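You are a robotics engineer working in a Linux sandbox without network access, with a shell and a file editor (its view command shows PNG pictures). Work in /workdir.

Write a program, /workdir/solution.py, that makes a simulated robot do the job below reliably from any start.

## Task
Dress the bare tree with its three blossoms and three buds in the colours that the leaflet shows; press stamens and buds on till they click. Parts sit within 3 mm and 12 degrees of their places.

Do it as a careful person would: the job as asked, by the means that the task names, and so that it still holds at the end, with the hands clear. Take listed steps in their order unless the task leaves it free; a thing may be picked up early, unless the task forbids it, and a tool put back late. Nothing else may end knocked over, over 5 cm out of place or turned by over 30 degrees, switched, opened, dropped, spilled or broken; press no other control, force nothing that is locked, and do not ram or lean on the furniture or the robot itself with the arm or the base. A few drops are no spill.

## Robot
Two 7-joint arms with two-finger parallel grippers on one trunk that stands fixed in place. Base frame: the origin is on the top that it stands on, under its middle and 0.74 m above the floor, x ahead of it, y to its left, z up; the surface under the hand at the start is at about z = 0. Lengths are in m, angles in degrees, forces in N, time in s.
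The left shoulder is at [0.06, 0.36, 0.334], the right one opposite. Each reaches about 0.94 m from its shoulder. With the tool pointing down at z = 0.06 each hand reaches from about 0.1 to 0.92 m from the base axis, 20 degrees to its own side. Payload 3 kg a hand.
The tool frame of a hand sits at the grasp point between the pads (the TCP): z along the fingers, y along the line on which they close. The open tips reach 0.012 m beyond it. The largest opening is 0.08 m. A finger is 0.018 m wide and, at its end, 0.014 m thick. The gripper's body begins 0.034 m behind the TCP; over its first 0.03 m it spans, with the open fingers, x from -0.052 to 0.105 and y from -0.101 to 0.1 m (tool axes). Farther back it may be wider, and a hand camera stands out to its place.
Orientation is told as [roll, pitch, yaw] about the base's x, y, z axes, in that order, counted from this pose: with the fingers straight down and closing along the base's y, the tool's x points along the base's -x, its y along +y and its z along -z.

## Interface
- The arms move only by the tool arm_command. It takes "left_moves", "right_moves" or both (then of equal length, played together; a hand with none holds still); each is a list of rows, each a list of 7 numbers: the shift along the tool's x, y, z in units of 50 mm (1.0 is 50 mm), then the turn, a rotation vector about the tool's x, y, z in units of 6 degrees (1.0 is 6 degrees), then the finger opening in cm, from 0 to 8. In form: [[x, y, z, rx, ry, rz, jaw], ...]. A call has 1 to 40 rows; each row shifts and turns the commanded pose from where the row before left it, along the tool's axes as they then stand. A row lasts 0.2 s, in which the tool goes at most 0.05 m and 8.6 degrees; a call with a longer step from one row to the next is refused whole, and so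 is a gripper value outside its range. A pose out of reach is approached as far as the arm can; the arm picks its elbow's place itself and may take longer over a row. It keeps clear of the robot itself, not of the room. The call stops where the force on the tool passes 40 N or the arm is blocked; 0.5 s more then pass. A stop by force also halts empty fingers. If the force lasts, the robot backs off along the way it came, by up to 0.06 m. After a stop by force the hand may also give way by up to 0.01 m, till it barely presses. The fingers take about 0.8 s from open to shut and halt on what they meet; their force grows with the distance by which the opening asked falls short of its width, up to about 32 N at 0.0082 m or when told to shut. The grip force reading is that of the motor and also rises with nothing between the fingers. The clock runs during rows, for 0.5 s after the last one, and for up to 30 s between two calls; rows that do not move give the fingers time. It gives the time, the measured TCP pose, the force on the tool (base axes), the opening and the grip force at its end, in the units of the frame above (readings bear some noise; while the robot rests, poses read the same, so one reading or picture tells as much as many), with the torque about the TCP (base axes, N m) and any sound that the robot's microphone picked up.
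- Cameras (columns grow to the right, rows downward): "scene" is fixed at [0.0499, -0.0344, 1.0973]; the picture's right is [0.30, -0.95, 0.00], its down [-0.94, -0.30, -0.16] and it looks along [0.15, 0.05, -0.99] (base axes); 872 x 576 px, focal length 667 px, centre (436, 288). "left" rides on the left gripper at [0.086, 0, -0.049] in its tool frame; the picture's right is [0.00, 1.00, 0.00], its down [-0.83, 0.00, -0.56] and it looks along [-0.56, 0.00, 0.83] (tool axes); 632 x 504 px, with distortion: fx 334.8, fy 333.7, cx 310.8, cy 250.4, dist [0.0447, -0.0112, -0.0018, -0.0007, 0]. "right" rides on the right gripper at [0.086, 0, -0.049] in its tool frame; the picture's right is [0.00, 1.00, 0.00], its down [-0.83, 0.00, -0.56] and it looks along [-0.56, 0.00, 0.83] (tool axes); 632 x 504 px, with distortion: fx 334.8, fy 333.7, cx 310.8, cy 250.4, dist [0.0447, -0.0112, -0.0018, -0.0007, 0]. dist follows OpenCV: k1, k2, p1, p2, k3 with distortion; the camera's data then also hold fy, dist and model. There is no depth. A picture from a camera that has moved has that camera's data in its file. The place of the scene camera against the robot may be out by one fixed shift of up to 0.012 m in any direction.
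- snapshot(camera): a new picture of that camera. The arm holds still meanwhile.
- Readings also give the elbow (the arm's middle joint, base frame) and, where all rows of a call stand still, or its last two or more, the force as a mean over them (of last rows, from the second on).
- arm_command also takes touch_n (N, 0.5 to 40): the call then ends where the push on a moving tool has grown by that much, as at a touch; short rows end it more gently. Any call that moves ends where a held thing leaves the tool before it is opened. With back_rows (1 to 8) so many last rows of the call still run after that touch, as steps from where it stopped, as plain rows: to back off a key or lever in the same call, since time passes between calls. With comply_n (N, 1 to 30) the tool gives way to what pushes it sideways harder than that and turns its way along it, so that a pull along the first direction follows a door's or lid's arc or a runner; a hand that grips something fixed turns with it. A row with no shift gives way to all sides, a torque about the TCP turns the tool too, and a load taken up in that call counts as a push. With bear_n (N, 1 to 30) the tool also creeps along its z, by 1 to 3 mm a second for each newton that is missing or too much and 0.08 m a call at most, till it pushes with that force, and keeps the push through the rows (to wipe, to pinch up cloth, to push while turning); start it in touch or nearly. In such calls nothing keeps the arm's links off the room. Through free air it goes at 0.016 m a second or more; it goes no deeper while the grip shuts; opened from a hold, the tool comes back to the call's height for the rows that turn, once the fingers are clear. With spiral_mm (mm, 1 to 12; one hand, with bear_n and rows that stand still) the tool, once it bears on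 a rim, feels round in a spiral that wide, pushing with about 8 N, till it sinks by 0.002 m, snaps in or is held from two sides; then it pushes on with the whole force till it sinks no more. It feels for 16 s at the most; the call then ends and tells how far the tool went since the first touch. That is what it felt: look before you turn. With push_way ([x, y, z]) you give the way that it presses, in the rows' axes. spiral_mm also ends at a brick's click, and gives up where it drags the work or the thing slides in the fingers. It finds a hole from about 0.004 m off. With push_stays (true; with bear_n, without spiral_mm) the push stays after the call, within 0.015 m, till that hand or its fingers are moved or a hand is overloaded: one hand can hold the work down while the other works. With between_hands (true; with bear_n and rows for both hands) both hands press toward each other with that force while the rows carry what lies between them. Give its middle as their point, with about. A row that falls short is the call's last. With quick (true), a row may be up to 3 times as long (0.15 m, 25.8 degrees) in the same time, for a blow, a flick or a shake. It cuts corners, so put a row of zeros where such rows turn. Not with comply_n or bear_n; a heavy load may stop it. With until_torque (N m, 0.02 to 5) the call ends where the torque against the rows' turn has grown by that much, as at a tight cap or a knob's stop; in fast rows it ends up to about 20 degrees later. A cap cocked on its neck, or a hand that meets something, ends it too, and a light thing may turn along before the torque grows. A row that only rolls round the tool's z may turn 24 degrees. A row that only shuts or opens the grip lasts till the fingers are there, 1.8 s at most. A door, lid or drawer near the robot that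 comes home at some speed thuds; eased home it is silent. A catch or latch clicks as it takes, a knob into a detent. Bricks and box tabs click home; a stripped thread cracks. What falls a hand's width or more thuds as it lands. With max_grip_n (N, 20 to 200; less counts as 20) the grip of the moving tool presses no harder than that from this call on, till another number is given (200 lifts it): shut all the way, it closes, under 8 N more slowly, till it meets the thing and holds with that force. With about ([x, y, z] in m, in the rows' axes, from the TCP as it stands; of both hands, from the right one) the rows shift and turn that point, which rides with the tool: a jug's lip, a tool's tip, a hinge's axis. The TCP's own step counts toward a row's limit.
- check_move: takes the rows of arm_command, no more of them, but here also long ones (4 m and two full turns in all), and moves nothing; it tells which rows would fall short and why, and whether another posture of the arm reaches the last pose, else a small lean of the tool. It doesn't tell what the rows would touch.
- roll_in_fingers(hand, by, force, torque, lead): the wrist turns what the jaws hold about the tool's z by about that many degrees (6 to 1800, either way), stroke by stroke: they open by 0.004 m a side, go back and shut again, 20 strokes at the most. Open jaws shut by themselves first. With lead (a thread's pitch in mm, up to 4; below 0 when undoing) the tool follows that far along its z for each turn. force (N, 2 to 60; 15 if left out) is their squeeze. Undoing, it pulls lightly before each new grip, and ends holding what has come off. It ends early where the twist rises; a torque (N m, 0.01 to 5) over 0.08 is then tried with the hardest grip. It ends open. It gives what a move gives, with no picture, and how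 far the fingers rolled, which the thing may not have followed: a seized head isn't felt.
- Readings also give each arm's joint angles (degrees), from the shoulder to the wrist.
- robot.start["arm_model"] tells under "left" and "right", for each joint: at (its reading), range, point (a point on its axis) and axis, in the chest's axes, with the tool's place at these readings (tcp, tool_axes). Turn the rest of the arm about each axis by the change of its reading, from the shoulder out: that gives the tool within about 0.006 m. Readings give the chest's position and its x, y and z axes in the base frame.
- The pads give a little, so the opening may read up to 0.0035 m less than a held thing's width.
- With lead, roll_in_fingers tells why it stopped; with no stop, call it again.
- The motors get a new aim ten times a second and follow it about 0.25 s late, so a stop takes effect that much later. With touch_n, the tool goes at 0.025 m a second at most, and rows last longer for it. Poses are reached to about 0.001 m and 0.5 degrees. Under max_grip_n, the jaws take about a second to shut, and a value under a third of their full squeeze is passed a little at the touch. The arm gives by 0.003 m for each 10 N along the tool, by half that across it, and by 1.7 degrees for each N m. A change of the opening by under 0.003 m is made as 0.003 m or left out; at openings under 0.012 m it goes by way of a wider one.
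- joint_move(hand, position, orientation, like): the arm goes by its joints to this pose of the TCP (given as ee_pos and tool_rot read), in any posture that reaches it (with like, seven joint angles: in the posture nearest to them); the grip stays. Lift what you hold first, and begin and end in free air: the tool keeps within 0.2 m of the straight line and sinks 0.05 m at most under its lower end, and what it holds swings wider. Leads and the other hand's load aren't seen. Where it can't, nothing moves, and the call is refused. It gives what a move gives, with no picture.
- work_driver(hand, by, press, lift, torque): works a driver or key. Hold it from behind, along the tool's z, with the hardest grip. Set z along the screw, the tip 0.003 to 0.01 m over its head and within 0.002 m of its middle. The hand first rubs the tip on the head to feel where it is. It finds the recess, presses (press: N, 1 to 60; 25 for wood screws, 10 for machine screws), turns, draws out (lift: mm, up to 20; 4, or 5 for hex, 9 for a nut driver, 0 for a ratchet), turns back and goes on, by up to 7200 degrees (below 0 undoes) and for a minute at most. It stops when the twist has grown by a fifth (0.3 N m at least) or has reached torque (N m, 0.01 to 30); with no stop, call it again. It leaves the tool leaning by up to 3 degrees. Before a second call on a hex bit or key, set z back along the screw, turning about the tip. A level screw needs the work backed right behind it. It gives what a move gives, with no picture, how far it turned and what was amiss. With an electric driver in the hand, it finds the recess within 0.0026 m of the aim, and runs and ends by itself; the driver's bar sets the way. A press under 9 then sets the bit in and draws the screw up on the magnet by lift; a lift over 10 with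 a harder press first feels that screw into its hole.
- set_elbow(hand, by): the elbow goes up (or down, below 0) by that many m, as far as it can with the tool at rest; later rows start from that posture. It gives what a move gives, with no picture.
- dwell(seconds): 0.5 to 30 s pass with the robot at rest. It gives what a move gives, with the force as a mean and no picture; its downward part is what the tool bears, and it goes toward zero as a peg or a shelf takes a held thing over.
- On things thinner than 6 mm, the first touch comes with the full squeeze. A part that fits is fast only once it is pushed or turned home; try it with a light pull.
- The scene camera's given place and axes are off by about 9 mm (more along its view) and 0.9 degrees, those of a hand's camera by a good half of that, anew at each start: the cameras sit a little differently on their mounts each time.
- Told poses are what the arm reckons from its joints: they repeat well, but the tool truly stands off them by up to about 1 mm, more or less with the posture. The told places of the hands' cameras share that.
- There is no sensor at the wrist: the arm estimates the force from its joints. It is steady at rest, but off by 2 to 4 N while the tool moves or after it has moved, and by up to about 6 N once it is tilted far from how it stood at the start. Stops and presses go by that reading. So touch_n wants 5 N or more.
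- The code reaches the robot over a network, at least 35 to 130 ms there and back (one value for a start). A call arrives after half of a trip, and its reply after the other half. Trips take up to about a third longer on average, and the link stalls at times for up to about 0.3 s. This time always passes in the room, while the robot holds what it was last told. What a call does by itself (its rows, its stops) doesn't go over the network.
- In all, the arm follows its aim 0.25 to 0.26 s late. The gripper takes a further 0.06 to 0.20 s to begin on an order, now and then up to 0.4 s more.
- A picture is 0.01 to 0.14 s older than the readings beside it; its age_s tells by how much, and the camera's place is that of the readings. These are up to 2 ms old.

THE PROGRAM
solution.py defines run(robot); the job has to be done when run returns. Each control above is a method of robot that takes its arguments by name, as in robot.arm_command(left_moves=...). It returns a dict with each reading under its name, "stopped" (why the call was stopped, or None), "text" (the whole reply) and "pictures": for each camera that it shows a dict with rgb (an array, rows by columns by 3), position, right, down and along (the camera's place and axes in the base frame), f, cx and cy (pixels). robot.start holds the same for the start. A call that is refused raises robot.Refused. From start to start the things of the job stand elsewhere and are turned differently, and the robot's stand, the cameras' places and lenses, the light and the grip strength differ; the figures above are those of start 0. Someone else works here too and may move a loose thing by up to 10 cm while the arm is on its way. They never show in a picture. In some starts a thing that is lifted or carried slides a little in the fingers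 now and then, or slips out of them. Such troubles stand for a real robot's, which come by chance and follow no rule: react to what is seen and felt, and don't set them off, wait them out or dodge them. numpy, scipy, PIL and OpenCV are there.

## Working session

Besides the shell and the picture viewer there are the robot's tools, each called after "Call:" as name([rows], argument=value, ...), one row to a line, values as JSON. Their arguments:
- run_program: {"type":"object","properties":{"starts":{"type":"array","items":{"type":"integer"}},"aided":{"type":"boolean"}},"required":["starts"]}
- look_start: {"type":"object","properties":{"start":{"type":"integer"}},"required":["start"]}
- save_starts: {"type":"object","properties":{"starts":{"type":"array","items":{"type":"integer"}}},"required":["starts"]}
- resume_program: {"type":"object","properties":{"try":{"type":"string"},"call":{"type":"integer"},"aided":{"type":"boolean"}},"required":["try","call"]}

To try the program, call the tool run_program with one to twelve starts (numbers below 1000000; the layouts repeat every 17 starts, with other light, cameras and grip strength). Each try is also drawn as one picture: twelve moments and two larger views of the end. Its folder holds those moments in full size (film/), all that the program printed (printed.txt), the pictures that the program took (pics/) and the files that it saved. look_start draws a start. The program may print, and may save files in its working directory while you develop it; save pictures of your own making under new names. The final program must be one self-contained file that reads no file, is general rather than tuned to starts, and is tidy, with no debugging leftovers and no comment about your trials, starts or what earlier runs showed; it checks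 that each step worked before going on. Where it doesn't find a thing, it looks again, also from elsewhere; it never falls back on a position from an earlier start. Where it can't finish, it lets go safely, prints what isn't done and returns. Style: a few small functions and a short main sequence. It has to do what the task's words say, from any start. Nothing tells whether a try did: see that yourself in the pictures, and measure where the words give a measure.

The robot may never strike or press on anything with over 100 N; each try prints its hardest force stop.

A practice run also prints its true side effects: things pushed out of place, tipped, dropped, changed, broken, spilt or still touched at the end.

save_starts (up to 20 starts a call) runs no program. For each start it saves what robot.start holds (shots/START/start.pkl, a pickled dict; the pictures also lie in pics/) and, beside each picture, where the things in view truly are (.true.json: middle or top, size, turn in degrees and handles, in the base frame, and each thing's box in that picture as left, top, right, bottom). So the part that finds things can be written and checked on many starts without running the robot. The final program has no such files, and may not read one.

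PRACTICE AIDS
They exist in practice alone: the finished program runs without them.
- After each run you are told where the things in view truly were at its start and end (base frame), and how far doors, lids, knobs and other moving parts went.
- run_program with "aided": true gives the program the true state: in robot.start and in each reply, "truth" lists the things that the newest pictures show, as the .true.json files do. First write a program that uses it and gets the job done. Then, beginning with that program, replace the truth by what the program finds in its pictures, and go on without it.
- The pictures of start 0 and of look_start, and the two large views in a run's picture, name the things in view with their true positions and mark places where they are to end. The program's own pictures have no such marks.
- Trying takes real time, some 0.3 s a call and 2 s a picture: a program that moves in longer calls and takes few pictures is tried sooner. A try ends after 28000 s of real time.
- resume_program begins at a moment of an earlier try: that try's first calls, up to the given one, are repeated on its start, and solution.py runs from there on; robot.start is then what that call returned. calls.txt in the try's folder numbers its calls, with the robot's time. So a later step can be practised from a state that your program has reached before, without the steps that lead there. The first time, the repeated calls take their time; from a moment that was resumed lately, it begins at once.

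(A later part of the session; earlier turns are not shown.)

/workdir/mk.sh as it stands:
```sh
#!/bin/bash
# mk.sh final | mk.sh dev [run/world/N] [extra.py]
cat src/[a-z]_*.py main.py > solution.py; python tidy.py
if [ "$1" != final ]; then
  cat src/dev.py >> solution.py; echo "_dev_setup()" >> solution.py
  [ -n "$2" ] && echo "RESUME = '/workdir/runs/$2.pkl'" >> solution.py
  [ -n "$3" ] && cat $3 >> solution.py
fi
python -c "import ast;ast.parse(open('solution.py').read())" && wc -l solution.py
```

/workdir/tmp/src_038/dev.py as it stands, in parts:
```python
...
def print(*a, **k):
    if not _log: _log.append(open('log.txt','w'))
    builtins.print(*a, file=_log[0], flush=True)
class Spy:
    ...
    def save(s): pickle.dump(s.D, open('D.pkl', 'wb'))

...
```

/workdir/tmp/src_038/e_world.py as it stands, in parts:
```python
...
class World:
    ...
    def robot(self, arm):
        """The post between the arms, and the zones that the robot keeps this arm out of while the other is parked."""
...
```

```bash
cd /workdir && python - <<'EOF'
L=[l.split() for l in open('runs/038_start2018/calls.txt')]
t=[0]+[float(l[1]) for l in L]
s=''
for i,l in enumerate(L):
    if l[3]=='arm_command': s+=f' {l[0]}:{t[i+1]-t[i]:.1f}'
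    elif l[3]=='snapshot': s+=' S'
    else: s+='.'
print(s)
EOF
```

```text
 1:1.4 2:1.1.. S. S. S. S.. S. S. S. S. S. S. S. S. S. S.. S. S. S. S. S. S. S.. S. S 53:1.4.. S 57:2.9 58:1.8 59:2.0..... S 66:1.7 67:4.9 68:4.8 69:1.4 70:1.7 S. S. S 76:1.7.. S 80:2.8 81:1.8 82:2.0...... S 90:1.8 91:5.4 92:1.0 93:1.7 S... S. S 101:1.4.... S 107:2.9 108:1.7 109:2.1........ S 119:1.8 120:5.5 121:1.0 122:1.7 S... S.. S 131:2.7. S 134:2.7 135:1.7 136:1.6....... 144:1.3 145:1.6 146:1.1 147:1.6. S. S 152:1.3... S 157:2.7 158:1.8 159:2.0.... S 165:2.0 166:1.9 167:6.6 168:1.0 169:1.5 S.. S. S 176:2.2.. S 180:2.7 181:1.5 182:1.2 183:1.1.. 186:1.2 187:1.6 188:1.1 189:1.6. S. S 194:1.7. S 197:2.7 198:1.7 199:2.0..... S 206:1.9 207:3.2 208:1.1 209:1.4 S.. S. S 216:2.8. S 219:2.7 220:1.8 221:1.2... 225:1.2 226:1.6 227:1.1 228:1.6. S. S 233:1.7... S 238:2.7 239:1.5 240:2.1....... S 249:2.1 250:3.3 251:1.0 252:1.4 S.. S. S 259:1.8. S 262:2.6 263:1.1 264:1.4.. 267:1.3 268:1.6 269:1.2 270:1.7. S. S 275:1.7.. S 279:2.7 280:0.9 281:1.2....... 289:1.2 290:1.7 291:1.2 292:1.7.. S. S 298:1.6... S 303:2.7 304:1.0 305:2.0....... S 314:2.0 315:2.4 316:0.9 317:1.0 318:0.8 319:0.9 320:1.4 321:1.5 S.. S... S 330:4.3.... S 336:2.6 337:1.3 338:1.2........ 347:1.2 348:1.7 349:1.0 350:1.8... S.. S 358:1.4... S 363:2.7 364:1.2 365:1.2.... 370:1.3 371:1.6 372:1.1 373:1.6... S. S 380:1.7... S 385:2.7 386:1.2 387:2.0..... S 394:2.0 395:2.4 396:0.8 397:0.9 398:0.9 399:1.0 400:1.5 S.. S.. S 408:1.8... S 413:2.7 414:1.2 415:1.5............ 428:1.3 429:1.6 430:1.1 431:1.6. S. S 436:1.8... S 441:2.7 442:1.3 443:2.0...... S 451:2.0 452:2.4 453:0.9 454:0.8 455:0.8 456:1.1 457:1.4 S.. S. S 464:1.5.. S 468:2.6 469:1.1 470:1.2.... 475:1.2 476:2.2 477:1.2 478:1.7. S. S 483:1.6. S 486:2.7 487:1.2 488:2.0......... S 499:1.7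 500:2.7 501:0.8 502:0.8 503:0.9 504:0.8 505:1.7 506:1.4 S.. S.. S 514:2.0. S 517:2.7 518:1.1 519:1.2.. 522:1.2 523:1.8 524:1.0 525:1.8. S. S 530:1.7.. S 534:2.6 535:1.1 536:1.2.............. 551:1.2 552:1.9 553:1.1 554:1.6. S. S 559:1.3.... S 565:2.9 566:1.0 567:2.0..... S 574:1.8 575:2.6 576:0.9 577:0.8 578:0.8 579:0.9 580:0.8 581:0.9 582:1.0 583:1.4 S... S. S 591:1.5. S 594:2.9 595:1.2 596:1.2 597:1.6..... 603:1.2 604:1.6 605:1.1 606:1.6. S. S 611:1.7.. S 615:2.9 616:1.0 617:2.0.... S 623:1.7 624:2.5 625:2.1 626:0.8 627:1.1 628:1.4 S.
```

Call:
resume_program(try="038_start2018", call=468, aided=true)

```text
start 2018: the program ran to its end; ended at 727 s after 0 calls; force stops 1, the hardest at 40 N; side effects: none; picture: runs/043_start2018/film.png
truly, at the start (base frame, m): large petal ring middle [0.47, 0.286, 0.018], turned -65.0 degrees; small petal ring middle [0.09, 0.163, 0.008], turned 155.0 degrees; large petal ring middle [0.388, 0.317, 0.018], turned 92.0 degrees; small petal ring middle [0.426, 0.069, 0.017], turned 1.0 degrees; large petal ring middle [0.304, 0.186, 0.018], turned 24.0 degrees; small petal ring middle [0.271, 0.374, 0.008], turned -14.0 degrees; stamen middle [0.49, -0.273, 0.016], turned -155.0 degrees; flower bud middle [0.372, -0.405, 0.02], turned 93.0 degrees; stamen middle [0.175, -0.2, 0.007], turned -65.0 degrees; flower bud middle [0.246, -0.199, 0.02], turned 114.0 degrees; stamen middle [0.307, -0.233, 0.016], turned 102.0 degrees; flower bud middle [0.491, -0.374, 0.02], turned -28.0 degrees; blossom tree leaflet middle [0.625, -0.05, 0.133], turned -89.0 degrees; bare tree middle [0.322, -0.03, 0.087], turned -90.0 degrees; grey project board middle [0.35, -0.03, 0.005], turned -90.0 degrees
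truly, at the end (base frame, m): large petal ring middle [0.298, 0.062, 0.122], turned 55.0 degrees; small petal ring middle [0.298, 0.062, 0.13], turned 51.0 degrees; large petal ring middle [0.284, -0.026, 0.136], turned -17.0 degrees; small petal ring middle [0.284, -0.026, 0.144], turned -88.0 degrees; large petal ring middle [0.29, -0.114, 0.116], turned -161.0 degrees; small petal ring middle [0.29, -0.114, 0.124], turned -20.0 degrees; stamen middle [0.29, -0.114, 0.138], turned 43.0 degrees; flower bud middle [0.37, -0.404, 0.019], turned 170.0 degrees; stamen middle [0.284, -0.026, 0.156], turned 24.0 degrees; flower bud middle [0.243, -0.201, 0.02], turned -169.0 degrees; stamen middle [0.298, 0.062, 0.142], turned 156.0 degrees; flower bud middle [0.489, -0.376, 0.02], turned -117.0 degrees; blossom tree leaflet middle [0.625, -0.05, 0.133], turned -89.0 degrees; grey project board middle [0.35, -0.03, 0.005], turned -90.0 degrees; bare tree middle [0.321, -0.03, 0.087], turned -90.0 degrees
None
['left_ee_pos: [0.4, 0.4001, 0.6199]', 'left_tool_rot: [0.0, 0.1, -0.1]', 'left_ft_force: [0.4, 0.9, 0.9]', 'left_ft_torque: [0.03, 0.09, 0.24]', 'left_width: 0.0248', 'left_finger_force: 0.0', 'left_joint angles: [-6.7, -31.4, 0.0, 106.2, 0.0, 105.3, -6.8]', 'left_elbow: [-0.034, 0.3491, 0.6469]']
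```

Call:
resume_program(try="038_start2018", call=348, aided=true)

```text
start 2018: the program ran to its end; ended at 546 s after 0 calls; force stops 1, the hardest at 40 N; side effects: tree stamen1 is still touched; picture: runs/044_start2018/film.png
truly, at the start (base frame, m): large petal ring middle [0.47, 0.286, 0.018], turned -65.0 degrees; small petal ring middle [0.09, 0.163, 0.008], turned 155.0 degrees; large petal ring middle [0.388, 0.317, 0.018], turned 92.0 degrees; small petal ring middle [0.426, 0.069, 0.017], turned 1.0 degrees; large petal ring middle [0.304, 0.186, 0.018], turned 24.0 degrees; small petal ring middle [0.271, 0.374, 0.008], turned -14.0 degrees; stamen middle [0.49, -0.273, 0.016], turned -155.0 degrees; flower bud middle [0.372, -0.405, 0.02], turned 93.0 degrees; stamen middle [0.175, -0.2, 0.007], turned -65.0 degrees; flower bud middle [0.246, -0.199, 0.02], turned 114.0 degrees; stamen middle [0.307, -0.233, 0.016], turned 102.0 degrees; flower bud middle [0.491, -0.374, 0.02], turned -28.0 degrees; blossom tree leaflet middle [0.625, -0.05, 0.133], turned -89.0 degrees; bare tree middle [0.322, -0.03, 0.087], turned -90.0 degrees; grey project board middle [0.35, -0.03, 0.005], turned -90.0 degrees
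truly, at the end (base frame, m): large petal ring middle [0.298, 0.062, 0.122], turned 55.0 degrees; small petal ring middle [0.298, 0.062, 0.13], turned 51.0 degrees; large petal ring middle [0.284, -0.026, 0.136], turned -17.0 degrees; small petal ring middle [0.284, -0.026, 0.144], turned -88.0 degrees; large petal ring middle [0.29, -0.114, 0.116], turned -161.0 degrees; small petal ring middle [0.29, -0.114, 0.124], turned -20.0 degrees; stamen middle [0.488, -0.271, 0.016], turned 129.0 degrees; flower bud middle [0.37, -0.404, 0.019], turned 170.0 degrees; flower bud middle [0.243, -0.2, 0.02], turned -169.0 degrees; grey project board middle [0.35, -0.03, 0.005], turned -90.0 degrees; bare tree middle [0.321, -0.03, 0.087], turned -90.0 degrees; blossom tree leaflet middle [0.625, -0.05, 0.133], turned -89.0 degrees
None
['left_ee_pos: [0.3996, -0.31, 0.0236]', 'left_tool_rot: [-0.1, 13.1, -90.1]', 'left_ft_force: [-0.7, 0.2, 1.8]', 'left_ft_torque: [0.04, -0.09, 0.3]', 'left_width: 0.022', 'left_finger_force: 21.7', 'left_joint angles: [63.8, 74.5, 1.6, 41.7, -7.3, 75.9, -23.2]', 'left_elbow: [0.2021, 0.066, 0.3388]']
```

```bash
cd /workdir && cat > solution.py <<'EOF'
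def run(robot):
    print(robot.start['stopped'])
    print([l for l in robot.start['text'].splitlines() if '_pos' in l or '_rot' in l or 'width' in l])
EOF
```

```text
(no output)
```

Call:
resume_program(try="038_start2018", call=336, aided=true)

```text
start 2018: the program ran to its end; ended at 525 s after 0 calls; force stops 1, the hardest at 40 N; side effects: none; picture: runs/045_start2018/film.png
truly, at the start (base frame, m): large petal ring middle [0.47, 0.286, 0.018], turned -65.0 degrees; small petal ring middle [0.09, 0.163, 0.008], turned 155.0 degrees; large petal ring middle [0.388, 0.317, 0.018], turned 92.0 degrees; small petal ring middle [0.426, 0.069, 0.017], turned 1.0 degrees; large petal ring middle [0.304, 0.186, 0.018], turned 24.0 degrees; small petal ring middle [0.271, 0.374, 0.008], turned -14.0 degrees; stamen middle [0.49, -0.273, 0.016], turned -155.0 degrees; flower bud middle [0.372, -0.405, 0.02], turned 93.0 degrees; stamen middle [0.175, -0.2, 0.007], turned -65.0 degrees; flower bud middle [0.246, -0.199, 0.02], turned 114.0 degrees; stamen middle [0.307, -0.233, 0.016], turned 102.0 degrees; flower bud middle [0.491, -0.374, 0.02], turned -28.0 degrees; blossom tree leaflet middle [0.625, -0.05, 0.133], turned -89.0 degrees; bare tree middle [0.322, -0.03, 0.087], turned -90.0 degrees; grey project board middle [0.35, -0.03, 0.005], turned -90.0 degrees
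truly, at the end (base frame, m): large petal ring middle [0.298, 0.062, 0.122], turned 55.0 degrees; small petal ring middle [0.298, 0.062, 0.13], turned 51.0 degrees; large petal ring middle [0.284, -0.026, 0.136], turned -17.0 degrees; small petal ring middle [0.284, -0.026, 0.144], turned -88.0 degrees; large petal ring middle [0.29, -0.114, 0.116], turned -161.0 degrees; small petal ring middle [0.29, -0.114, 0.124], turned -20.0 degrees; stamen middle [0.488, -0.271, 0.016], turned 129.0 degrees; flower bud middle [0.37, -0.404, 0.019], turned 170.0 degrees; stamen middle [0.298, 0.062, 0.142], turned 156.0 degrees; flower bud middle [0.49, -0.376, 0.02], turned -117.0 degrees; bare tree middle [0.321, -0.03, 0.087], turned -90.0 degrees; grey project board middle [0.35, -0.03, 0.005], turned -90.0 degrees
None
['left_ee_pos: [0.1725, -0.2005, 0.0147]', 'left_tool_rot: [0.7, 4.6, 17.9]', 'left_width: 0.0336', 'right_ee_pos: [0.3998, -0.4001, 0.6199]', 'right_tool_rot: [0.0, 0.0, -0.1]', 'right_width: 0.0248']
```

Call:
resume_program(try="038_start2018", call=290, aided=true)

```text
start 2018: the program ran to its end; ended at 454 s after 0 calls; force stops 1, the hardest at 40 N; side effects: tree stamen2 is still touched; picture: runs/046_start2018/film.png
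truly, at the start (base frame, m): large petal ring middle [0.47, 0.286, 0.018], turned -65.0 degrees; small petal ring middle [0.09, 0.163, 0.008], turned 155.0 degrees; large petal ring middle [0.388, 0.317, 0.018], turned 92.0 degrees; small petal ring middle [0.426, 0.069, 0.017], turned 1.0 degrees; large petal ring middle [0.304, 0.186, 0.018], turned 24.0 degrees; small petal ring middle [0.271, 0.374, 0.008], turned -14.0 degrees; stamen middle [0.49, -0.273, 0.016], turned -155.0 degrees; flower bud middle [0.372, -0.405, 0.02], turned 93.0 degrees; stamen middle [0.175, -0.2, 0.007], turned -65.0 degrees; flower bud middle [0.246, -0.199, 0.02], turned 114.0 degrees; stamen middle [0.307, -0.233, 0.016], turned 102.0 degrees; flower bud middle [0.491, -0.374, 0.02], turned -28.0 degrees; blossom tree leaflet middle [0.625, -0.05, 0.133], turned -89.0 degrees; bare tree middle [0.322, -0.03, 0.087], turned -90.0 degrees; grey project board middle [0.35, -0.03, 0.005], turned -90.0 degrees
truly, at the end (base frame, m): large petal ring middle [0.298, 0.062, 0.122], turned 55.0 degrees; small petal ring middle [0.298, 0.062, 0.13], turned 51.0 degrees; large petal ring middle [0.284, -0.026, 0.136], turned -17.0 degrees; small petal ring middle [0.284, -0.026, 0.144], turned -88.0 degrees; large petal ring middle [0.29, -0.114, 0.116], turned -161.0 degrees; small petal ring middle [0.29, -0.114, 0.124], turned -20.0 degrees; flower bud middle [0.37, -0.404, 0.019], turned 170.0 degrees; stamen middle [0.175, -0.2, 0.007], turned -65.0 degrees; flower bud middle [0.243, -0.2, 0.02], turned -169.0 degrees; stamen middle [0.353, -0.313, 0.021], turned 78.0 degrees; grey project board middle [0.35, -0.03, 0.005], turned -90.0 degrees; bare tree middle [0.321,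 -0.03, 0.087], turned -90.0 degrees; blossom tree leaflet middle [0.625, -0.05, 0.133], turned -89.0 degrees
stopped in row 5 (right hand): the force on the tool changed by as much as was asked; the commanded pose now lies on the row's line, as far along as the tool got
['left_ee_pos: [0.3997, 0.4001, 0.62]', 'left_tool_rot: [0.0, 0.0, 0.1]', 'left_width: 0.05', 'right_ee_pos: [0.3598, -0.3095, 0.0302]', 'right_tool_rot: [-0.2, 52.0, 29.7]', 'right_width: 0.0128']
```

Call:
resume_program(try="038_start2018", call=279, aided=true)

```text
start 2018: the program ran to its end; ended at 435 s after 0 calls; force stops 0; side effects: none; picture: runs/047_start2018/film.png
truly, at the start (base frame, m): large petal ring middle [0.47, 0.286, 0.018], turned -65.0 degrees; small petal ring middle [0.09, 0.163, 0.008], turned 155.0 degrees; large petal ring middle [0.388, 0.317, 0.018], turned 92.0 degrees; small petal ring middle [0.426, 0.069, 0.017], turned 1.0 degrees; large petal ring middle [0.304, 0.186, 0.018], turned 24.0 degrees; small petal ring middle [0.271, 0.374, 0.008], turned -14.0 degrees; stamen middle [0.49, -0.273, 0.016], turned -155.0 degrees; flower bud middle [0.372, -0.405, 0.02], turned 93.0 degrees; stamen middle [0.175, -0.2, 0.007], turned -65.0 degrees; flower bud middle [0.246, -0.199, 0.02], turned 114.0 degrees; stamen middle [0.307, -0.233, 0.016], turned 102.0 degrees; flower bud middle [0.491, -0.374, 0.02], turned -28.0 degrees; blossom tree leaflet middle [0.625, -0.05, 0.133], turned -89.0 degrees; bare tree middle [0.322, -0.03, 0.087], turned -90.0 degrees; grey project board middle [0.35, -0.03, 0.005], turned -90.0 degrees
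truly, at the end (base frame, m): large petal ring middle [0.298, 0.062, 0.122], turned 55.0 degrees; small petal ring middle [0.298, 0.062, 0.13], turned 51.0 degrees; large petal ring middle [0.284, -0.026, 0.136], turned -17.0 degrees; small petal ring middle [0.284, -0.026, 0.144], turned -88.0 degrees; large petal ring middle [0.29, -0.114, 0.116], turned -161.0 degrees; small petal ring middle [0.29, -0.114, 0.124], turned -20.0 degrees; stamen middle [0.488, -0.271, 0.016], turned 129.0 degrees; flower bud middle [0.37, -0.404, 0.019], turned 170.0 degrees; stamen middle [0.175, -0.2, 0.007], turned -65.0 degrees; flower bud middle [0.243, -0.2, 0.019], turned -169.0 degrees; stamen middle [0.28, -0.318, 0.016], turned -180.0 degrees; flower bud middle [0.49, -0.377, 0.019], turned -117.0 degrees; bare tree middle [0.321, -0.03, 0.087], turned -90.0 degrees; grey project board middle [0.35, -0.03, 0.005], turned -90.0 degrees; blossom tree leaflet middle [0.625, -0.05, 0.133], turned -89.0 degrees
None
['left_ee_pos: [0.3997, 0.4001, 0.62]', 'left_tool_rot: [0.0, 0.0, 0.1]', 'left_width: 0.05', 'right_ee_pos: [0.2797, -0.3126, 0.0247]', 'right_tool_rot: [0.1, -27.9, -109.9]', 'right_width: 0.028']
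```

Call:
resume_program(try="038_start2018", call=289, aided=true)

```text
start 2018: the program ran to its end; ended at 452 s after 0 calls; force stops 1, the hardest at 40 N; side effects: tree stamen2 is still touched; picture: runs/048_start2018/film.png
truly, at the start (base frame, m): large petal ring middle [0.47, 0.286, 0.018], turned -65.0 degrees; small petal ring middle [0.09, 0.163, 0.008], turned 155.0 degrees; large petal ring middle [0.388, 0.317, 0.018], turned 92.0 degrees; small petal ring middle [0.426, 0.069, 0.017], turned 1.0 degrees; large petal ring middle [0.304, 0.186, 0.018], turned 24.0 degrees; small petal ring middle [0.271, 0.374, 0.008], turned -14.0 degrees; stamen middle [0.49, -0.273, 0.016], turned -155.0 degrees; flower bud middle [0.372, -0.405, 0.02], turned 93.0 degrees; stamen middle [0.175, -0.2, 0.007], turned -65.0 degrees; flower bud middle [0.246, -0.199, 0.02], turned 114.0 degrees; stamen middle [0.307, -0.233, 0.016], turned 102.0 degrees; flower bud middle [0.491, -0.374, 0.02], turned -28.0 degrees; blossom tree leaflet middle [0.625, -0.05, 0.133], turned -89.0 degrees; bare tree middle [0.322, -0.03, 0.087], turned -90.0 degrees; grey project board middle [0.35, -0.03, 0.005], turned -90.0 degrees
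truly, at the end (base frame, m): large petal ring middle [0.298, 0.062, 0.122], turned 55.0 degrees; small petal ring middle [0.298, 0.062, 0.13], turned 51.0 degrees; large petal ring middle [0.284, -0.026, 0.136], turned -17.0 degrees; small petal ring middle [0.284, -0.026, 0.144], turned -88.0 degrees; large petal ring middle [0.29, -0.114, 0.116], turned -161.0 degrees; small petal ring middle [0.29, -0.114, 0.124], turned -20.0 degrees; flower bud middle [0.37, -0.404, 0.019], turned 170.0 degrees; stamen middle [0.175, -0.2, 0.007], turned -65.0 degrees; flower bud middle [0.243, -0.2, 0.02], turned -169.0 degrees; stamen middle [0.353, -0.314, 0.026], turned 78.0 degrees; grey project board middle [0.35, -0.03, 0.005], turned -90.0 degrees; bare tree middle [0.321, -0.03, 0.087], turned -90.0 degrees; blossom tree leaflet middle [0.625, -0.05, 0.133], turned -89.0 degrees
None
['left_ee_pos: [0.3997, 0.4001, 0.62]', 'left_tool_rot: [0.0, 0.0, 0.1]', 'left_width: 0.05', 'right_ee_pos: [0.3596, -0.3096, 0.0347]', 'right_tool_rot: [-0.2, 52.0, 29.7]', 'right_width: 0.0128']
```

Call:
resume_program(try="038_start2018", call=280, aided=true)

```text
start 2018: the program ran to its end; ended at 436 s after 0 calls; force stops 1, the hardest at 40 N; side effects: none; picture: runs/049_start2018/film.png
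truly, at the start (base frame, m): large petal ring middle [0.47, 0.286, 0.018], turned -65.0 degrees; small petal ring middle [0.09, 0.163, 0.008], turned 155.0 degrees; large petal ring middle [0.388, 0.317, 0.018], turned 92.0 degrees; small petal ring middle [0.426, 0.069, 0.017], turned 1.0 degrees; large petal ring middle [0.304, 0.186, 0.018], turned 24.0 degrees; small petal ring middle [0.271, 0.374, 0.008], turned -14.0 degrees; stamen middle [0.49, -0.273, 0.016], turned -155.0 degrees; flower bud middle [0.372, -0.405, 0.02], turned 93.0 degrees; stamen middle [0.175, -0.2, 0.007], turned -65.0 degrees; flower bud middle [0.246, -0.199, 0.02], turned 114.0 degrees; stamen middle [0.307, -0.233, 0.016], turned 102.0 degrees; flower bud middle [0.491, -0.374, 0.02], turned -28.0 degrees; blossom tree leaflet middle [0.625, -0.05, 0.133], turned -89.0 degrees; bare tree middle [0.322, -0.03, 0.087], turned -90.0 degrees; grey project board middle [0.35, -0.03, 0.005], turned -90.0 degrees
truly, at the end (base frame, m): large petal ring middle [0.298, 0.062, 0.122], turned 55.0 degrees; small petal ring middle [0.298, 0.062, 0.13], turned 51.0 degrees; large petal ring middle [0.284, -0.026, 0.136], turned -17.0 degrees; small petal ring middle [0.284, -0.026, 0.144], turned -88.0 degrees; large petal ring middle [0.29, -0.114, 0.116], turned -161.0 degrees; small petal ring middle [0.29, -0.114, 0.124], turned -20.0 degrees; stamen middle [0.488, -0.271, 0.016], turned 129.0 degrees; flower bud middle [0.37, -0.404, 0.019], turned 170.0 degrees; stamen middle [0.175, -0.2, 0.007], turned -65.0 degrees; flower bud middle [0.243, -0.2, 0.02], turned -169.0 degrees; stamen middle [0.278, -0.32, 0.016], turned -19.0 degrees; flower bud middle [0.49, -0.377, 0.02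], turned -117.0 degrees; bare tree middle [0.321, -0.03, 0.087], turned -90.0 degrees; grey project board middle [0.35, -0.03, 0.005], turned -90.0 degrees; blossom tree leaflet middle [0.625, -0.05, 0.133], turned -89.0 degrees
stopped in row 1 (right hand): the force on the tool passed its limit at 40 N (the readings are from after the stop); the commanded pose is now the measured one
['left_ee_pos: [0.3997, 0.4001, 0.62]', 'left_tool_rot: [0.0, 0.0, 0.1]', 'left_width: 0.05', 'right_ee_pos: [0.2801, -0.3125, 0.0256]', 'right_tool_rot: [0.2, -27.9, -109.9]', 'right_width: 0.0128']
```

```bash
cd /workdir && bash mk.sh final && md5sum solution.py tmp/src_038/solution.py
```

```text
1863 solution.py
0cab97ef73d06be08a84d11d2544a58f  solution.py
0cab97ef73d06be08a84d11d2544a58f  tmp/src_038/solution.py
```

Call:
run_program(starts=[2019,2020,2021,2022,2023,2024])

```text
start 2019: the program ran to its end; ended at 1072 s after 695 calls; force stops 0; side effects: none; picture: runs/050_start2019/film.png
truly, at the start (base frame, m): large petal ring middle [0.3, 0.23, 0.018], turned -90.0 degrees; small petal ring middle [0.21, 0.285, 0.017], turned 139.0 degrees; large petal ring middle [0.419, 0.315, 0.018], turned 106.0 degrees; small petal ring middle [0.14, 0.13, 0.01], turned 51.0 degrees; large petal ring middle [0.109, 0.222, 0.009], turned -48.0 degrees; small petal ring middle [0.404, 0.394, 0.017], turned -66.0 degrees; stamen middle [0.3, -0.317, 0.016], turned -155.0 degrees; flower bud middle [0.335, -0.262, 0.019], turned 123.0 degrees; stamen middle [0.402, -0.237, 0.016], turned -109.0 degrees; flower bud middle [0.354, -0.335, 0.019], turned -103.0 degrees; stamen middle [0.246, -0.376, 0.007], turned 42.0 degrees; flower bud middle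 [0.177, -0.242, 0.019], turned 163.0 degrees; blossom tree leaflet middle [0.58, 0.02, 0.133], turned -90.0 degrees; bare tree middle [0.272, 0.02, 0.087], turned -90.0 degrees; grey project board middle [0.3, 0.02, 0.005], turned -90.0 degrees
truly, at the end (base frame, m): large petal ring middle [0.248, 0.111, 0.122], turned -90.0 degrees; small petal ring middle [0.248, 0.112, 0.13], turned 54.0 degrees; large petal ring middle [0.235, 0.024, 0.136], turned 54.0 degrees; small petal ring middle [0.234, 0.024, 0.144], turned -18.0 degrees; large petal ring middle [0.241, -0.064, 0.116], turned -18.0 degrees; small petal ring middle [0.24, -0.064, 0.124], turned -90.0 degrees; stamen middle [0.24, -0.064, 0.136], turned 0.0 degrees; flower bud middle [0.31, -0.088, 0.151], turned -59.0 degrees; stamen middle [0.234, 0.024, 0.156], turned -40.0 degrees; flower bud middle [0.31, -0.014, 0.171], turned -29.0 degrees; stamen middle [0.248, 0.112, 0.142], turned -102.0 degrees; flower bud middle [0.314, 0.078, 0.159], turned -40.0 degrees
Trying again: the red large ring has slipped in the fingers.
Trying again: the pink small ring has slipped in the fingers.
Trying again: the pink small ring has slipped out of the fingers.
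The tree is dressed.

start 2020: the program ran to its end; ended at 1179 s after 800 calls; force stops 0; side effects: none; picture: runs/050_start2020/film.png
truly, at the start (base frame, m): large petal ring middle [0.35, 0.28, 0.018], turned -90.0 degrees; small petal ring middle [0.311, 0.461, 0.01], turned 145.0 degrees; large petal ring middle [0.397, 0.498, 0.009], turned 123.0 degrees; small petal ring middle [0.218, 0.23, 0.017], turned 104.0 degrees; large petal ring middle [0.189, 0.402, 0.013], turned 97.0 degrees; small petal ring middle [0.467, 0.25, 0.017], turned -148.0 degrees; stamen middle [0.171, -0.127, 0.007], turned -111.0 degrees; flower bud middle [0.451, -0.3, 0.019], turned -160.0 degrees; stamen middle [0.201, -0.144, 0.016], turned 103.0 degrees; flower bud middle [0.398, -0.304, 0.019], turned 104.0 degrees; stamen middle [0.457, -0.246, 0.016], turned -110.0 degrees; flower bud middle [0.213, 0.011, 0.019], turned 125.0 degrees; blossom tree leaflet middle [0.615, 0.093, 0.133], turned -91.0 degrees; bare tree middle [0.322, 0.07, 0.087], turned -90.0 degrees; grey project board middle [0.35, 0.07, 0.005], turned -90.0 degrees
truly, at the end (base frame, m): large petal ring middle [0.298, 0.162, 0.122], turned -160.0 degrees; small petal ring middle [0.298, 0.162, 0.13], turned 52.0 degrees; large petal ring middle [0.285, 0.074, 0.136], turned 126.0 degrees; small petal ring middle [0.285, 0.074, 0.144], turned 53.0 degrees; large petal ring middle [0.29, -0.014, 0.116], turned -16.0 degrees; small petal ring middle [0.29, -0.014, 0.124], turned -161.0 degrees; stamen middle [0.29, -0.014, 0.136], turned -170.0 degrees; flower bud middle [0.36, 0.036, 0.171], turned -52.0 degrees; stamen middle [0.284, 0.074, 0.156], turned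 73.0 degrees; flower bud middle [0.364, 0.128, 0.159], turned 82.0 degrees; stamen middle [0.298, 0.162, 0.142], turned 15.0 degrees; flower bud middle [0.36, -0.038, 0.151], turned 30.0 degrees
Trying again: the red large ring has slipped in the fingers.
Trying again: the red large ring has slipped in the fingers.
Trying again: the red large ring has slipped out of the fingers.
Trying again: the red small ring has slipped in the fingers.
Trying again: the red small ring has slipped out of the fingers.
Trying again: the yellow stamen has slipped out of the fingers.
Trying again: the yellow stamen has slipped out of the fingers.
The tree is dressed.

start 2021: the program ran to its end; ended at 850 s after 565 calls; force stops 0; side effects: none; picture: runs/050_start2021/film.png
truly, at the start (base frame, m): large petal ring middle [0.35, 0.28, 0.018], turned -90.0 degrees; small petal ring middle [0.466, 0.448, 0.017], turned 120.0 degrees; large petal ring middle [0.467, 0.172, 0.018], turned -38.0 degrees; small petal ring middle [0.52, 0.368, 0.008], turned 149.0 degrees; large petal ring middle [0.357, 0.524, 0.009], turned -14.0 degrees; small petal ring middle [0.279, 0.318, 0.017], turned 17.0 degrees; stamen middle [0.459, -0.17, 0.016], turned 72.0 degrees; flower bud middle [0.488, -0.217, 0.02], turned 57.0 degrees; stamen middle [0.331, -0.297, 0.016], turned 94.0 degrees; flower bud middle [0.234, -0.304, 0.02], turned -53.0 degrees; stamen middle [0.328, -0.112, 0.016], turned 33.0 degrees; flower bud middle [0.219, -0.02, 0.02], turned -180.0 degrees; blossom tree leaflet middle [0.623, 0.077, 0.133], turned -90.0 degrees; bare tree middle [0.322, 0.07, 0.087], turned -90.0 degrees; grey project board middle [0.35, 0.07, 0.005], turned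 -90.0 degrees
truly, at the end (base frame, m): large petal ring middle [0.299, 0.162, 0.122], turned -90.0 degrees; small petal ring middle [0.298, 0.162, 0.13], turned 129.0 degrees; large petal ring middle [0.285, 0.074, 0.136], turned -89.0 degrees; small petal ring middle [0.284, 0.074, 0.144], turned 59.0 degrees; large petal ring middle [0.291, -0.014, 0.116], turned 56.0 degrees; small petal ring middle [0.29, -0.014, 0.124], turned -89.0 degrees; stamen middle [0.29, -0.014, 0.136], turned 43.0 degrees; flower bud middle [0.364, 0.128, 0.159], turned -48.0 degrees; stamen middle [0.298, 0.162, 0.142], turned -39.0 degrees; flower bud middle [0.36, 0.036, 0.171], turned 94.0 degrees; stamen middle [0.284, 0.074, 0.156], turned -16.0 degrees; flower bud middle [0.36, -0.038, 0.151], turned 50.0 degrees
The tree is dressed.

start 2022: the program ran to its end; ended at 1038 s after 659 calls; force stops 0; side effects: none; picture: runs/050_start2022/film.png
truly, at the start (base frame, m): large petal ring middle [0.276, 0.193, 0.018], turned -151.0 degrees; small petal ring middle [0.201, 0.297, 0.017], turned -35.0 degrees; large petal ring middle [0.436, 0.116, 0.018], turned -102.0 degrees; small petal ring middle [0.4, 0.36, 0.011], turned 121.0 degrees; large petal ring middle [0.159, -0.128, 0.009], turned -95.0 degrees; small petal ring middle [0.484, 0.04, 0.017], turned -154.0 degrees; stamen middle [0.417, -0.399, 0.016], turned 90.0 degrees; flower bud middle [0.254, -0.24, 0.019], turned 170.0 degrees; stamen middle [0.203, -0.396, 0.016], turned -126.0 degrees; flower bud middle [0.29, -0.383, 0.019], turned 136.0 degrees; stamen middle [0.419, -0.141, 0.016], turned 152.0 degrees; flower bud middle [0.385, -0.299, 0.019], turned 161.0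 degrees; blossom tree leaflet middle [0.63, -0.03, 0.133], turned -90.0 degrees; bare tree middle [0.322, -0.03, 0.087], turned -90.0 degrees; grey project board middle [0.35, -0.03, 0.005], turned -90.0 degrees
truly, at the end (base frame, m): large petal ring middle [0.298, 0.062, 0.122], turned -161.0 degrees; small petal ring middle [0.298, 0.062, 0.13], turned 56.0 degrees; large petal ring middle [0.284, -0.026, 0.136], turned -161.0 degrees; small petal ring middle [0.284, -0.025, 0.144], turned 55.0 degrees; large petal ring middle [0.29, -0.114, 0.116], turned -161.0 degrees; small petal ring middle [0.29, -0.114, 0.124], turned -89.0 degrees; stamen middle [0.298, 0.062, 0.142], turned 37.0 degrees; flower bud middle [0.36, -0.138, 0.151], turned -101.0 degrees; stamen middle [0.284, -0.026, 0.156], turned 111.0 degrees; flower bud middle [0.36, -0.064, 0.171], turned -69.0 degrees; stamen middle [0.29, -0.114, 0.136], turned 10.0 degrees; flower bud middle [0.364, 0.028, 0.159], turned -21.0 degrees
Trying again: the right arm finds no free way.
Trying again: the pink small ring has slipped out of the fingers.
Trying again: the red small ring did not come up.
The tree is dressed.

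start 2023: the program ran to its end; ended at 1194 s after 772 calls; force stops 0; side effects: none; picture: runs/050_start2023/film.png
truly, at the start (base frame, m): large petal ring middle [0.392, 0.259, 0.014], turned 5.0 degrees; small petal ring middle [0.302, 0.036, 0.017], turned 83.0 degrees; large petal ring middle [0.478, -0.055, 0.018], turned 115.0 degrees; small petal ring middle [0.14, 0.071, 0.008], turned 23.0 degrees; large petal ring middle [0.429, 0.133, 0.018], turned 166.0 degrees; small petal ring middle [0.562, 0.155, 0.008], turned 114.0 degrees; stamen middle [0.123, -0.262, 0.007], turned 11.0 degrees; flower bud middle [0.529, -0.405, 0.011], turned -162.0 degrees; stamen middle [0.451, -0.305, 0.016], turned -102.0 degrees; flower bud middle [0.495, -0.285, 0.019], turned -97.0 degrees; stamen middle [0.525, -0.151, 0.007], turned 2.0 degrees; flower bud middle [0.28, -0.31, 0.019], turned 138.0 degrees; blossom tree leaflet middle [0.63, -0.13, 0.133], turned -90.0 degrees; bare tree middle [0.322, -0.13, 0.087], turned -90.0 degrees; grey project board middle [0.35, -0.13, 0.005], turned -90.0 degrees
truly, at the end (base frame, m): large petal ring middle [0.298, -0.037, 0.122], turned -16.0 degrees; small petal ring middle [0.297, -0.037, 0.13], turned -91.0 degrees; large petal ring middle [0.283, -0.126, 0.136], turned 54.0 degrees; small petal ring middle [0.283, -0.126, 0.144], turned 54.0 degrees; large petal ring middle [0.29, -0.213, 0.116], turned -88.0 degrees; small petal ring middle [0.289, -0.214, 0.124], turned -18.0 degrees; stamen middle [0.284, -0.126, 0.156], turned 18.0 degrees; flower bud middle [0.36, -0.238, 0.151], turned -154.0 degrees; stamen middle [0.297, -0.038, 0.142], turned 16.0 degrees; flower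 bud middle [0.363, -0.072, 0.159], turned -104.0 degrees; stamen middle [0.29, -0.214, 0.136], turned -60.0 degrees; flower bud middle [0.36, -0.164, 0.171], turned -11.0 degrees
Trying again: the white large ring has slipped out of the fingers.
Trying again: the red small ring has slipped out of the fingers.
Trying again: the yellow stamen has slipped out of the fingers.
Trying again: the pink bud has slipped out of the fingers.
Trying again: no hand can take the pink bud.
The tree is dressed.

start 2024: the program ran to its end; ended at 932 s after 642 calls; force stops 0; side effects: none; picture: runs/050_start2024/film.png
truly, at the start (base frame, m): large petal ring middle [0.311, 0.248, 0.018], turned 148.0 degrees; small petal ring middle [0.09, 0.141, 0.008], turned -110.0 degrees; large petal ring middle [0.481, 0.21, 0.018], turned -18.0 degrees; small petal ring middle [0.479, 0.344, 0.017], turned -79.0 degrees; large petal ring middle [0.216, 0.285, 0.018], turned -40.0 degrees; small petal ring middle [0.293, 0.44, 0.008], turned 18.0 degrees; stamen middle [0.218, -0.08, 0.016], turned -179.0 degrees; flower bud middle [0.227, -0.181, 0.02], turned -2.0 degrees; stamen middle [0.439, 0.141, 0.016], turned -157.0 degrees; flower bud middle [0.206, -0.035, 0.02], turned 124.0 degrees; stamen middle [0.489, -0.004, 0.016], turned -158.0 degrees; flower bud middle [0.172, -0.285, 0.011], turned 31.0 degrees; blossom tree leaflet middle [0.63, 0.02, 0.133], turned -90.0 degrees; bare tree middle [0.322, 0.02, 0.087], turned -90.0 degrees; grey project board middle [0.35, 0.02, 0.005], turned -90.0 degrees
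truly, at the end (base frame, m): large petal ring middle [0.298, 0.112, 0.122], turned 54.0 degrees; small petal ring middle [0.298, 0.112, 0.13], turned -90.0 degrees; large petal ring middle [0.284, 0.024, 0.136], turned -17.0 degrees; small petal ring middle [0.284, 0.024, 0.144], turned -164.0 degrees; large petal ring middle [0.29, -0.064, 0.116], turned -161.0 degrees; small petal ring middle [0.29, -0.064, 0.124], turned -18.0 degrees; stamen middle [0.29, -0.064, 0.136], turned -5.0 degrees; flower bud middle [0.364, 0.078, 0.159], turned -16.0 degrees; stamen middle [0.298, 0.112, 0.142], turned -18.0 degrees; flower bud middle [0.36, -0.088, 0.151], turned -32.0 degrees; stamen middle [0.284, 0.024, 0.156], turned 55.0 degrees; flower bud middle [0.36, -0.014, 0.171], turned 88.0 degrees
The tree is dressed.
```

```bash
cd /workdir && md5sum solution.py && ls runs/050_start2023/film && python - <<'EOF'
import glob
from PIL import Image, ImageDraw
dirs=sorted(glob.glob('runs/038_start*')+glob.glob('runs/050_start*'))
W,H=480,400
S=Image.new('RGB',(4*W,3*H))
for i,d in enumerate(dirs):
    fs=sorted(glob.glob(d+'/film/*'))
    im=Image.open([f for f in fs][-1]).convert('RGB')
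    print(d, fs[-1], im.size)
    w,h=im.size
    c=im.crop((int(w*.25),int(h*.02),int(w*.75),int(h*.65))).resize((W,H),Image.LANCZOS)
    ImageDraw.Draw(c).text((4,4),d[-4:],fill=(255,255,0))
    S.paste(c,(i%4*W,i//4*H))
S.save('tmp/final_sheet.png')
EOF
cat runs/038_start*/printed.txt runs/050_start*/printed.txt | sed -E 's/the (white|pink|red|yellow) (large ring|small ring|stamen|bud)/the PART/' | sort | uniq -c
```

```text
0cab97ef73d06be08a84d11d2544a58f  solution.py
00_0s.png
01_40s.png
02_87s.png
03_130s.png
04_183s.png
05_289s.png
06_401s.png
07_616s.png
08_723s.png
09_847s.png
10_1050s.png
11_1194s.png
runs/038_start2013 runs/038_start2013/film/11_1061s.png (640, 400)
runs/038_start2014 runs/038_start2014/film/11_856s.png (640, 400)
runs/038_start2015 runs/038_start2015/film/11_975s.png (640, 400)
runs/038_start2016 runs/038_start2016/film/11_1020s.png (640, 400)
runs/038_start2017 runs/038_start2017/film/11_1041s.png (640, 400)
runs/038_start2018 runs/038_start2018/film/11_967s.png (640, 400)
runs/050_start2019 runs/050_start2019/film/11_1072s.png (640, 400)
runs/050_start2020 runs/050_start2020/film/11_1179s.png (640, 400)
runs/050_start2021 runs/050_start2021/film/11_850s.png (640, 400)
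runs/050_start2022 runs/050_start2022/film/11_1038s.png (640, 400)
runs/050_start2023 runs/050_start2023/film/11_1194s.png (640, 400)
runs/050_start2024 runs/050_start2024/film/11_932s.png (640, 400)
     12 The tree is dressed.
      1 Trying again: no hand can take the PART.
      1 Trying again: the PART did not come up.
      1 Trying again: the PART has moved.
      5 Trying again: the PART has slipped in the fingers.
     13 Trying again: the PART has slipped out of the fingers.
      1 Trying again: the right arm finds no free way.
```

View /workdir/tmp/final_sheet.png

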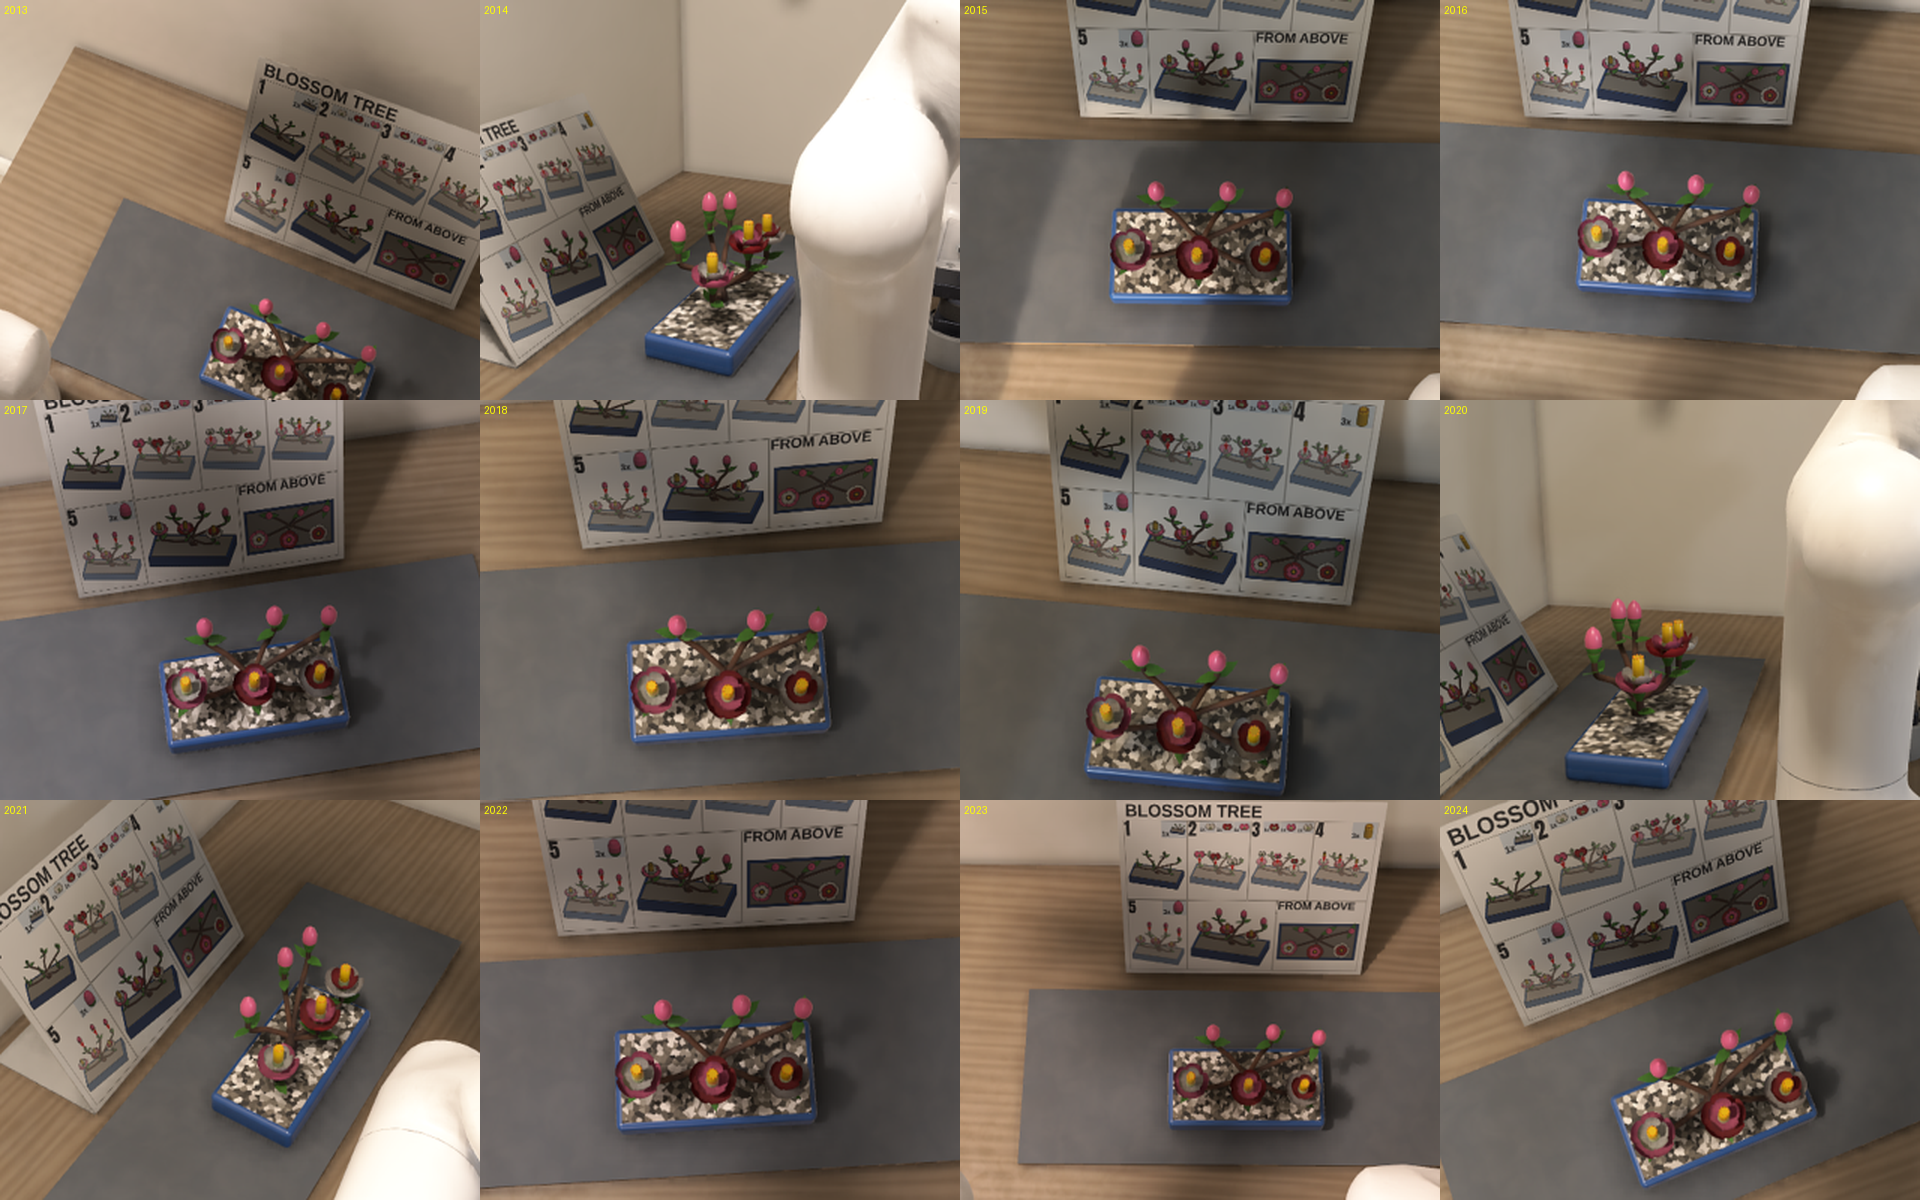

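```bash
cd /workdir && for d in runs/00[1-9]_start* runs/01[0-2]_start*; do echo "$d calls=$(wc -l < $d/calls.txt) lines=$(wc -l < $d/solution.py) truth=$(grep -c truth $d/solution.py) $(tail -1 $d/printed.txt 2>/dev/null | cut -c1-60)"; done | head -30; grep -n -i -E "truth|open\(|pickle|import os" solution.py; md5sum solution.py runs/050_start2024/solution.py
```

```text
runs/002_start1 calls= lines= truth= 
runs/003_start0 calls=23 lines=57 truth=1 go left [0.429 0.133 0.25 ] err [-1.2  0.6  0.9] ang 0.1 F [
runs/004_start0 calls=73 lines=59 truth=1 left [0.05, 0.0, 0.012] [0, 0, -90] 15 {'stopped': None, 'te
runs/005_start0 calls=89 lines=70 truth=0 go right [ 0.4  -0.17  0.31] err [-0.3  1.1  0.2] ang 0.1 F 
runs/006_start0 calls=116 lines=172 truth=2 TRUTH standing []
runs/007_start0 calls=135 lines=173 truth=3 go right [ 0.45 -0.3   0.25] err [0.3 0.4 0. ] ang 0.4 F [0.
runs/008_start17 calls=54 lines=335 truth=4 
runs/008_start23 calls=55 lines=335 truth=4 
runs/009_start103 calls=55 lines=335 truth=4 
runs/009_start121 calls=55 lines=335 truth=4 
runs/009_start139 calls=55 lines=335 truth=4 
runs/009_start157 calls=55 lines=335 truth=4 
runs/009_start175 calls=55 lines=335 truth=4 
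runs/009_start194 calls=55 lines=335 truth=4 
runs/009_start212 calls=55 lines=335 truth=4 
runs/009_start230 calls=55 lines=335 truth=4 
runs/009_start248 calls=55 lines=335 truth=4 
runs/010_start21 calls=33 lines=1076 truth=3 AttributeError: 'NoneType' object has no attribute 'p'
runs/011_start21 calls=105 lines=1071 truth=3 
runs/012_start27 calls=103 lines=1071 truth=3 
runs/012_start31 calls=102 lines=1071 truth=3 
runs/012_start37 calls=103 lines=1071 truth=3 
runs/012_start40 calls=94 lines=1071 truth=3 
runs/012_start43 calls=100 lines=1071 truth=3 
0cab97ef73d06be08a84d11d2544a58f  solution.py
0cab97ef73d06be08a84d11d2544a58f  runs/050_start2024/solution.pybash: runs/002_start1/calls.txt: No such file or directory
bash: runs/002_start1/solution.py: No such file or directory
grep: runs/002_start1/solution.py: No such file or directory
```

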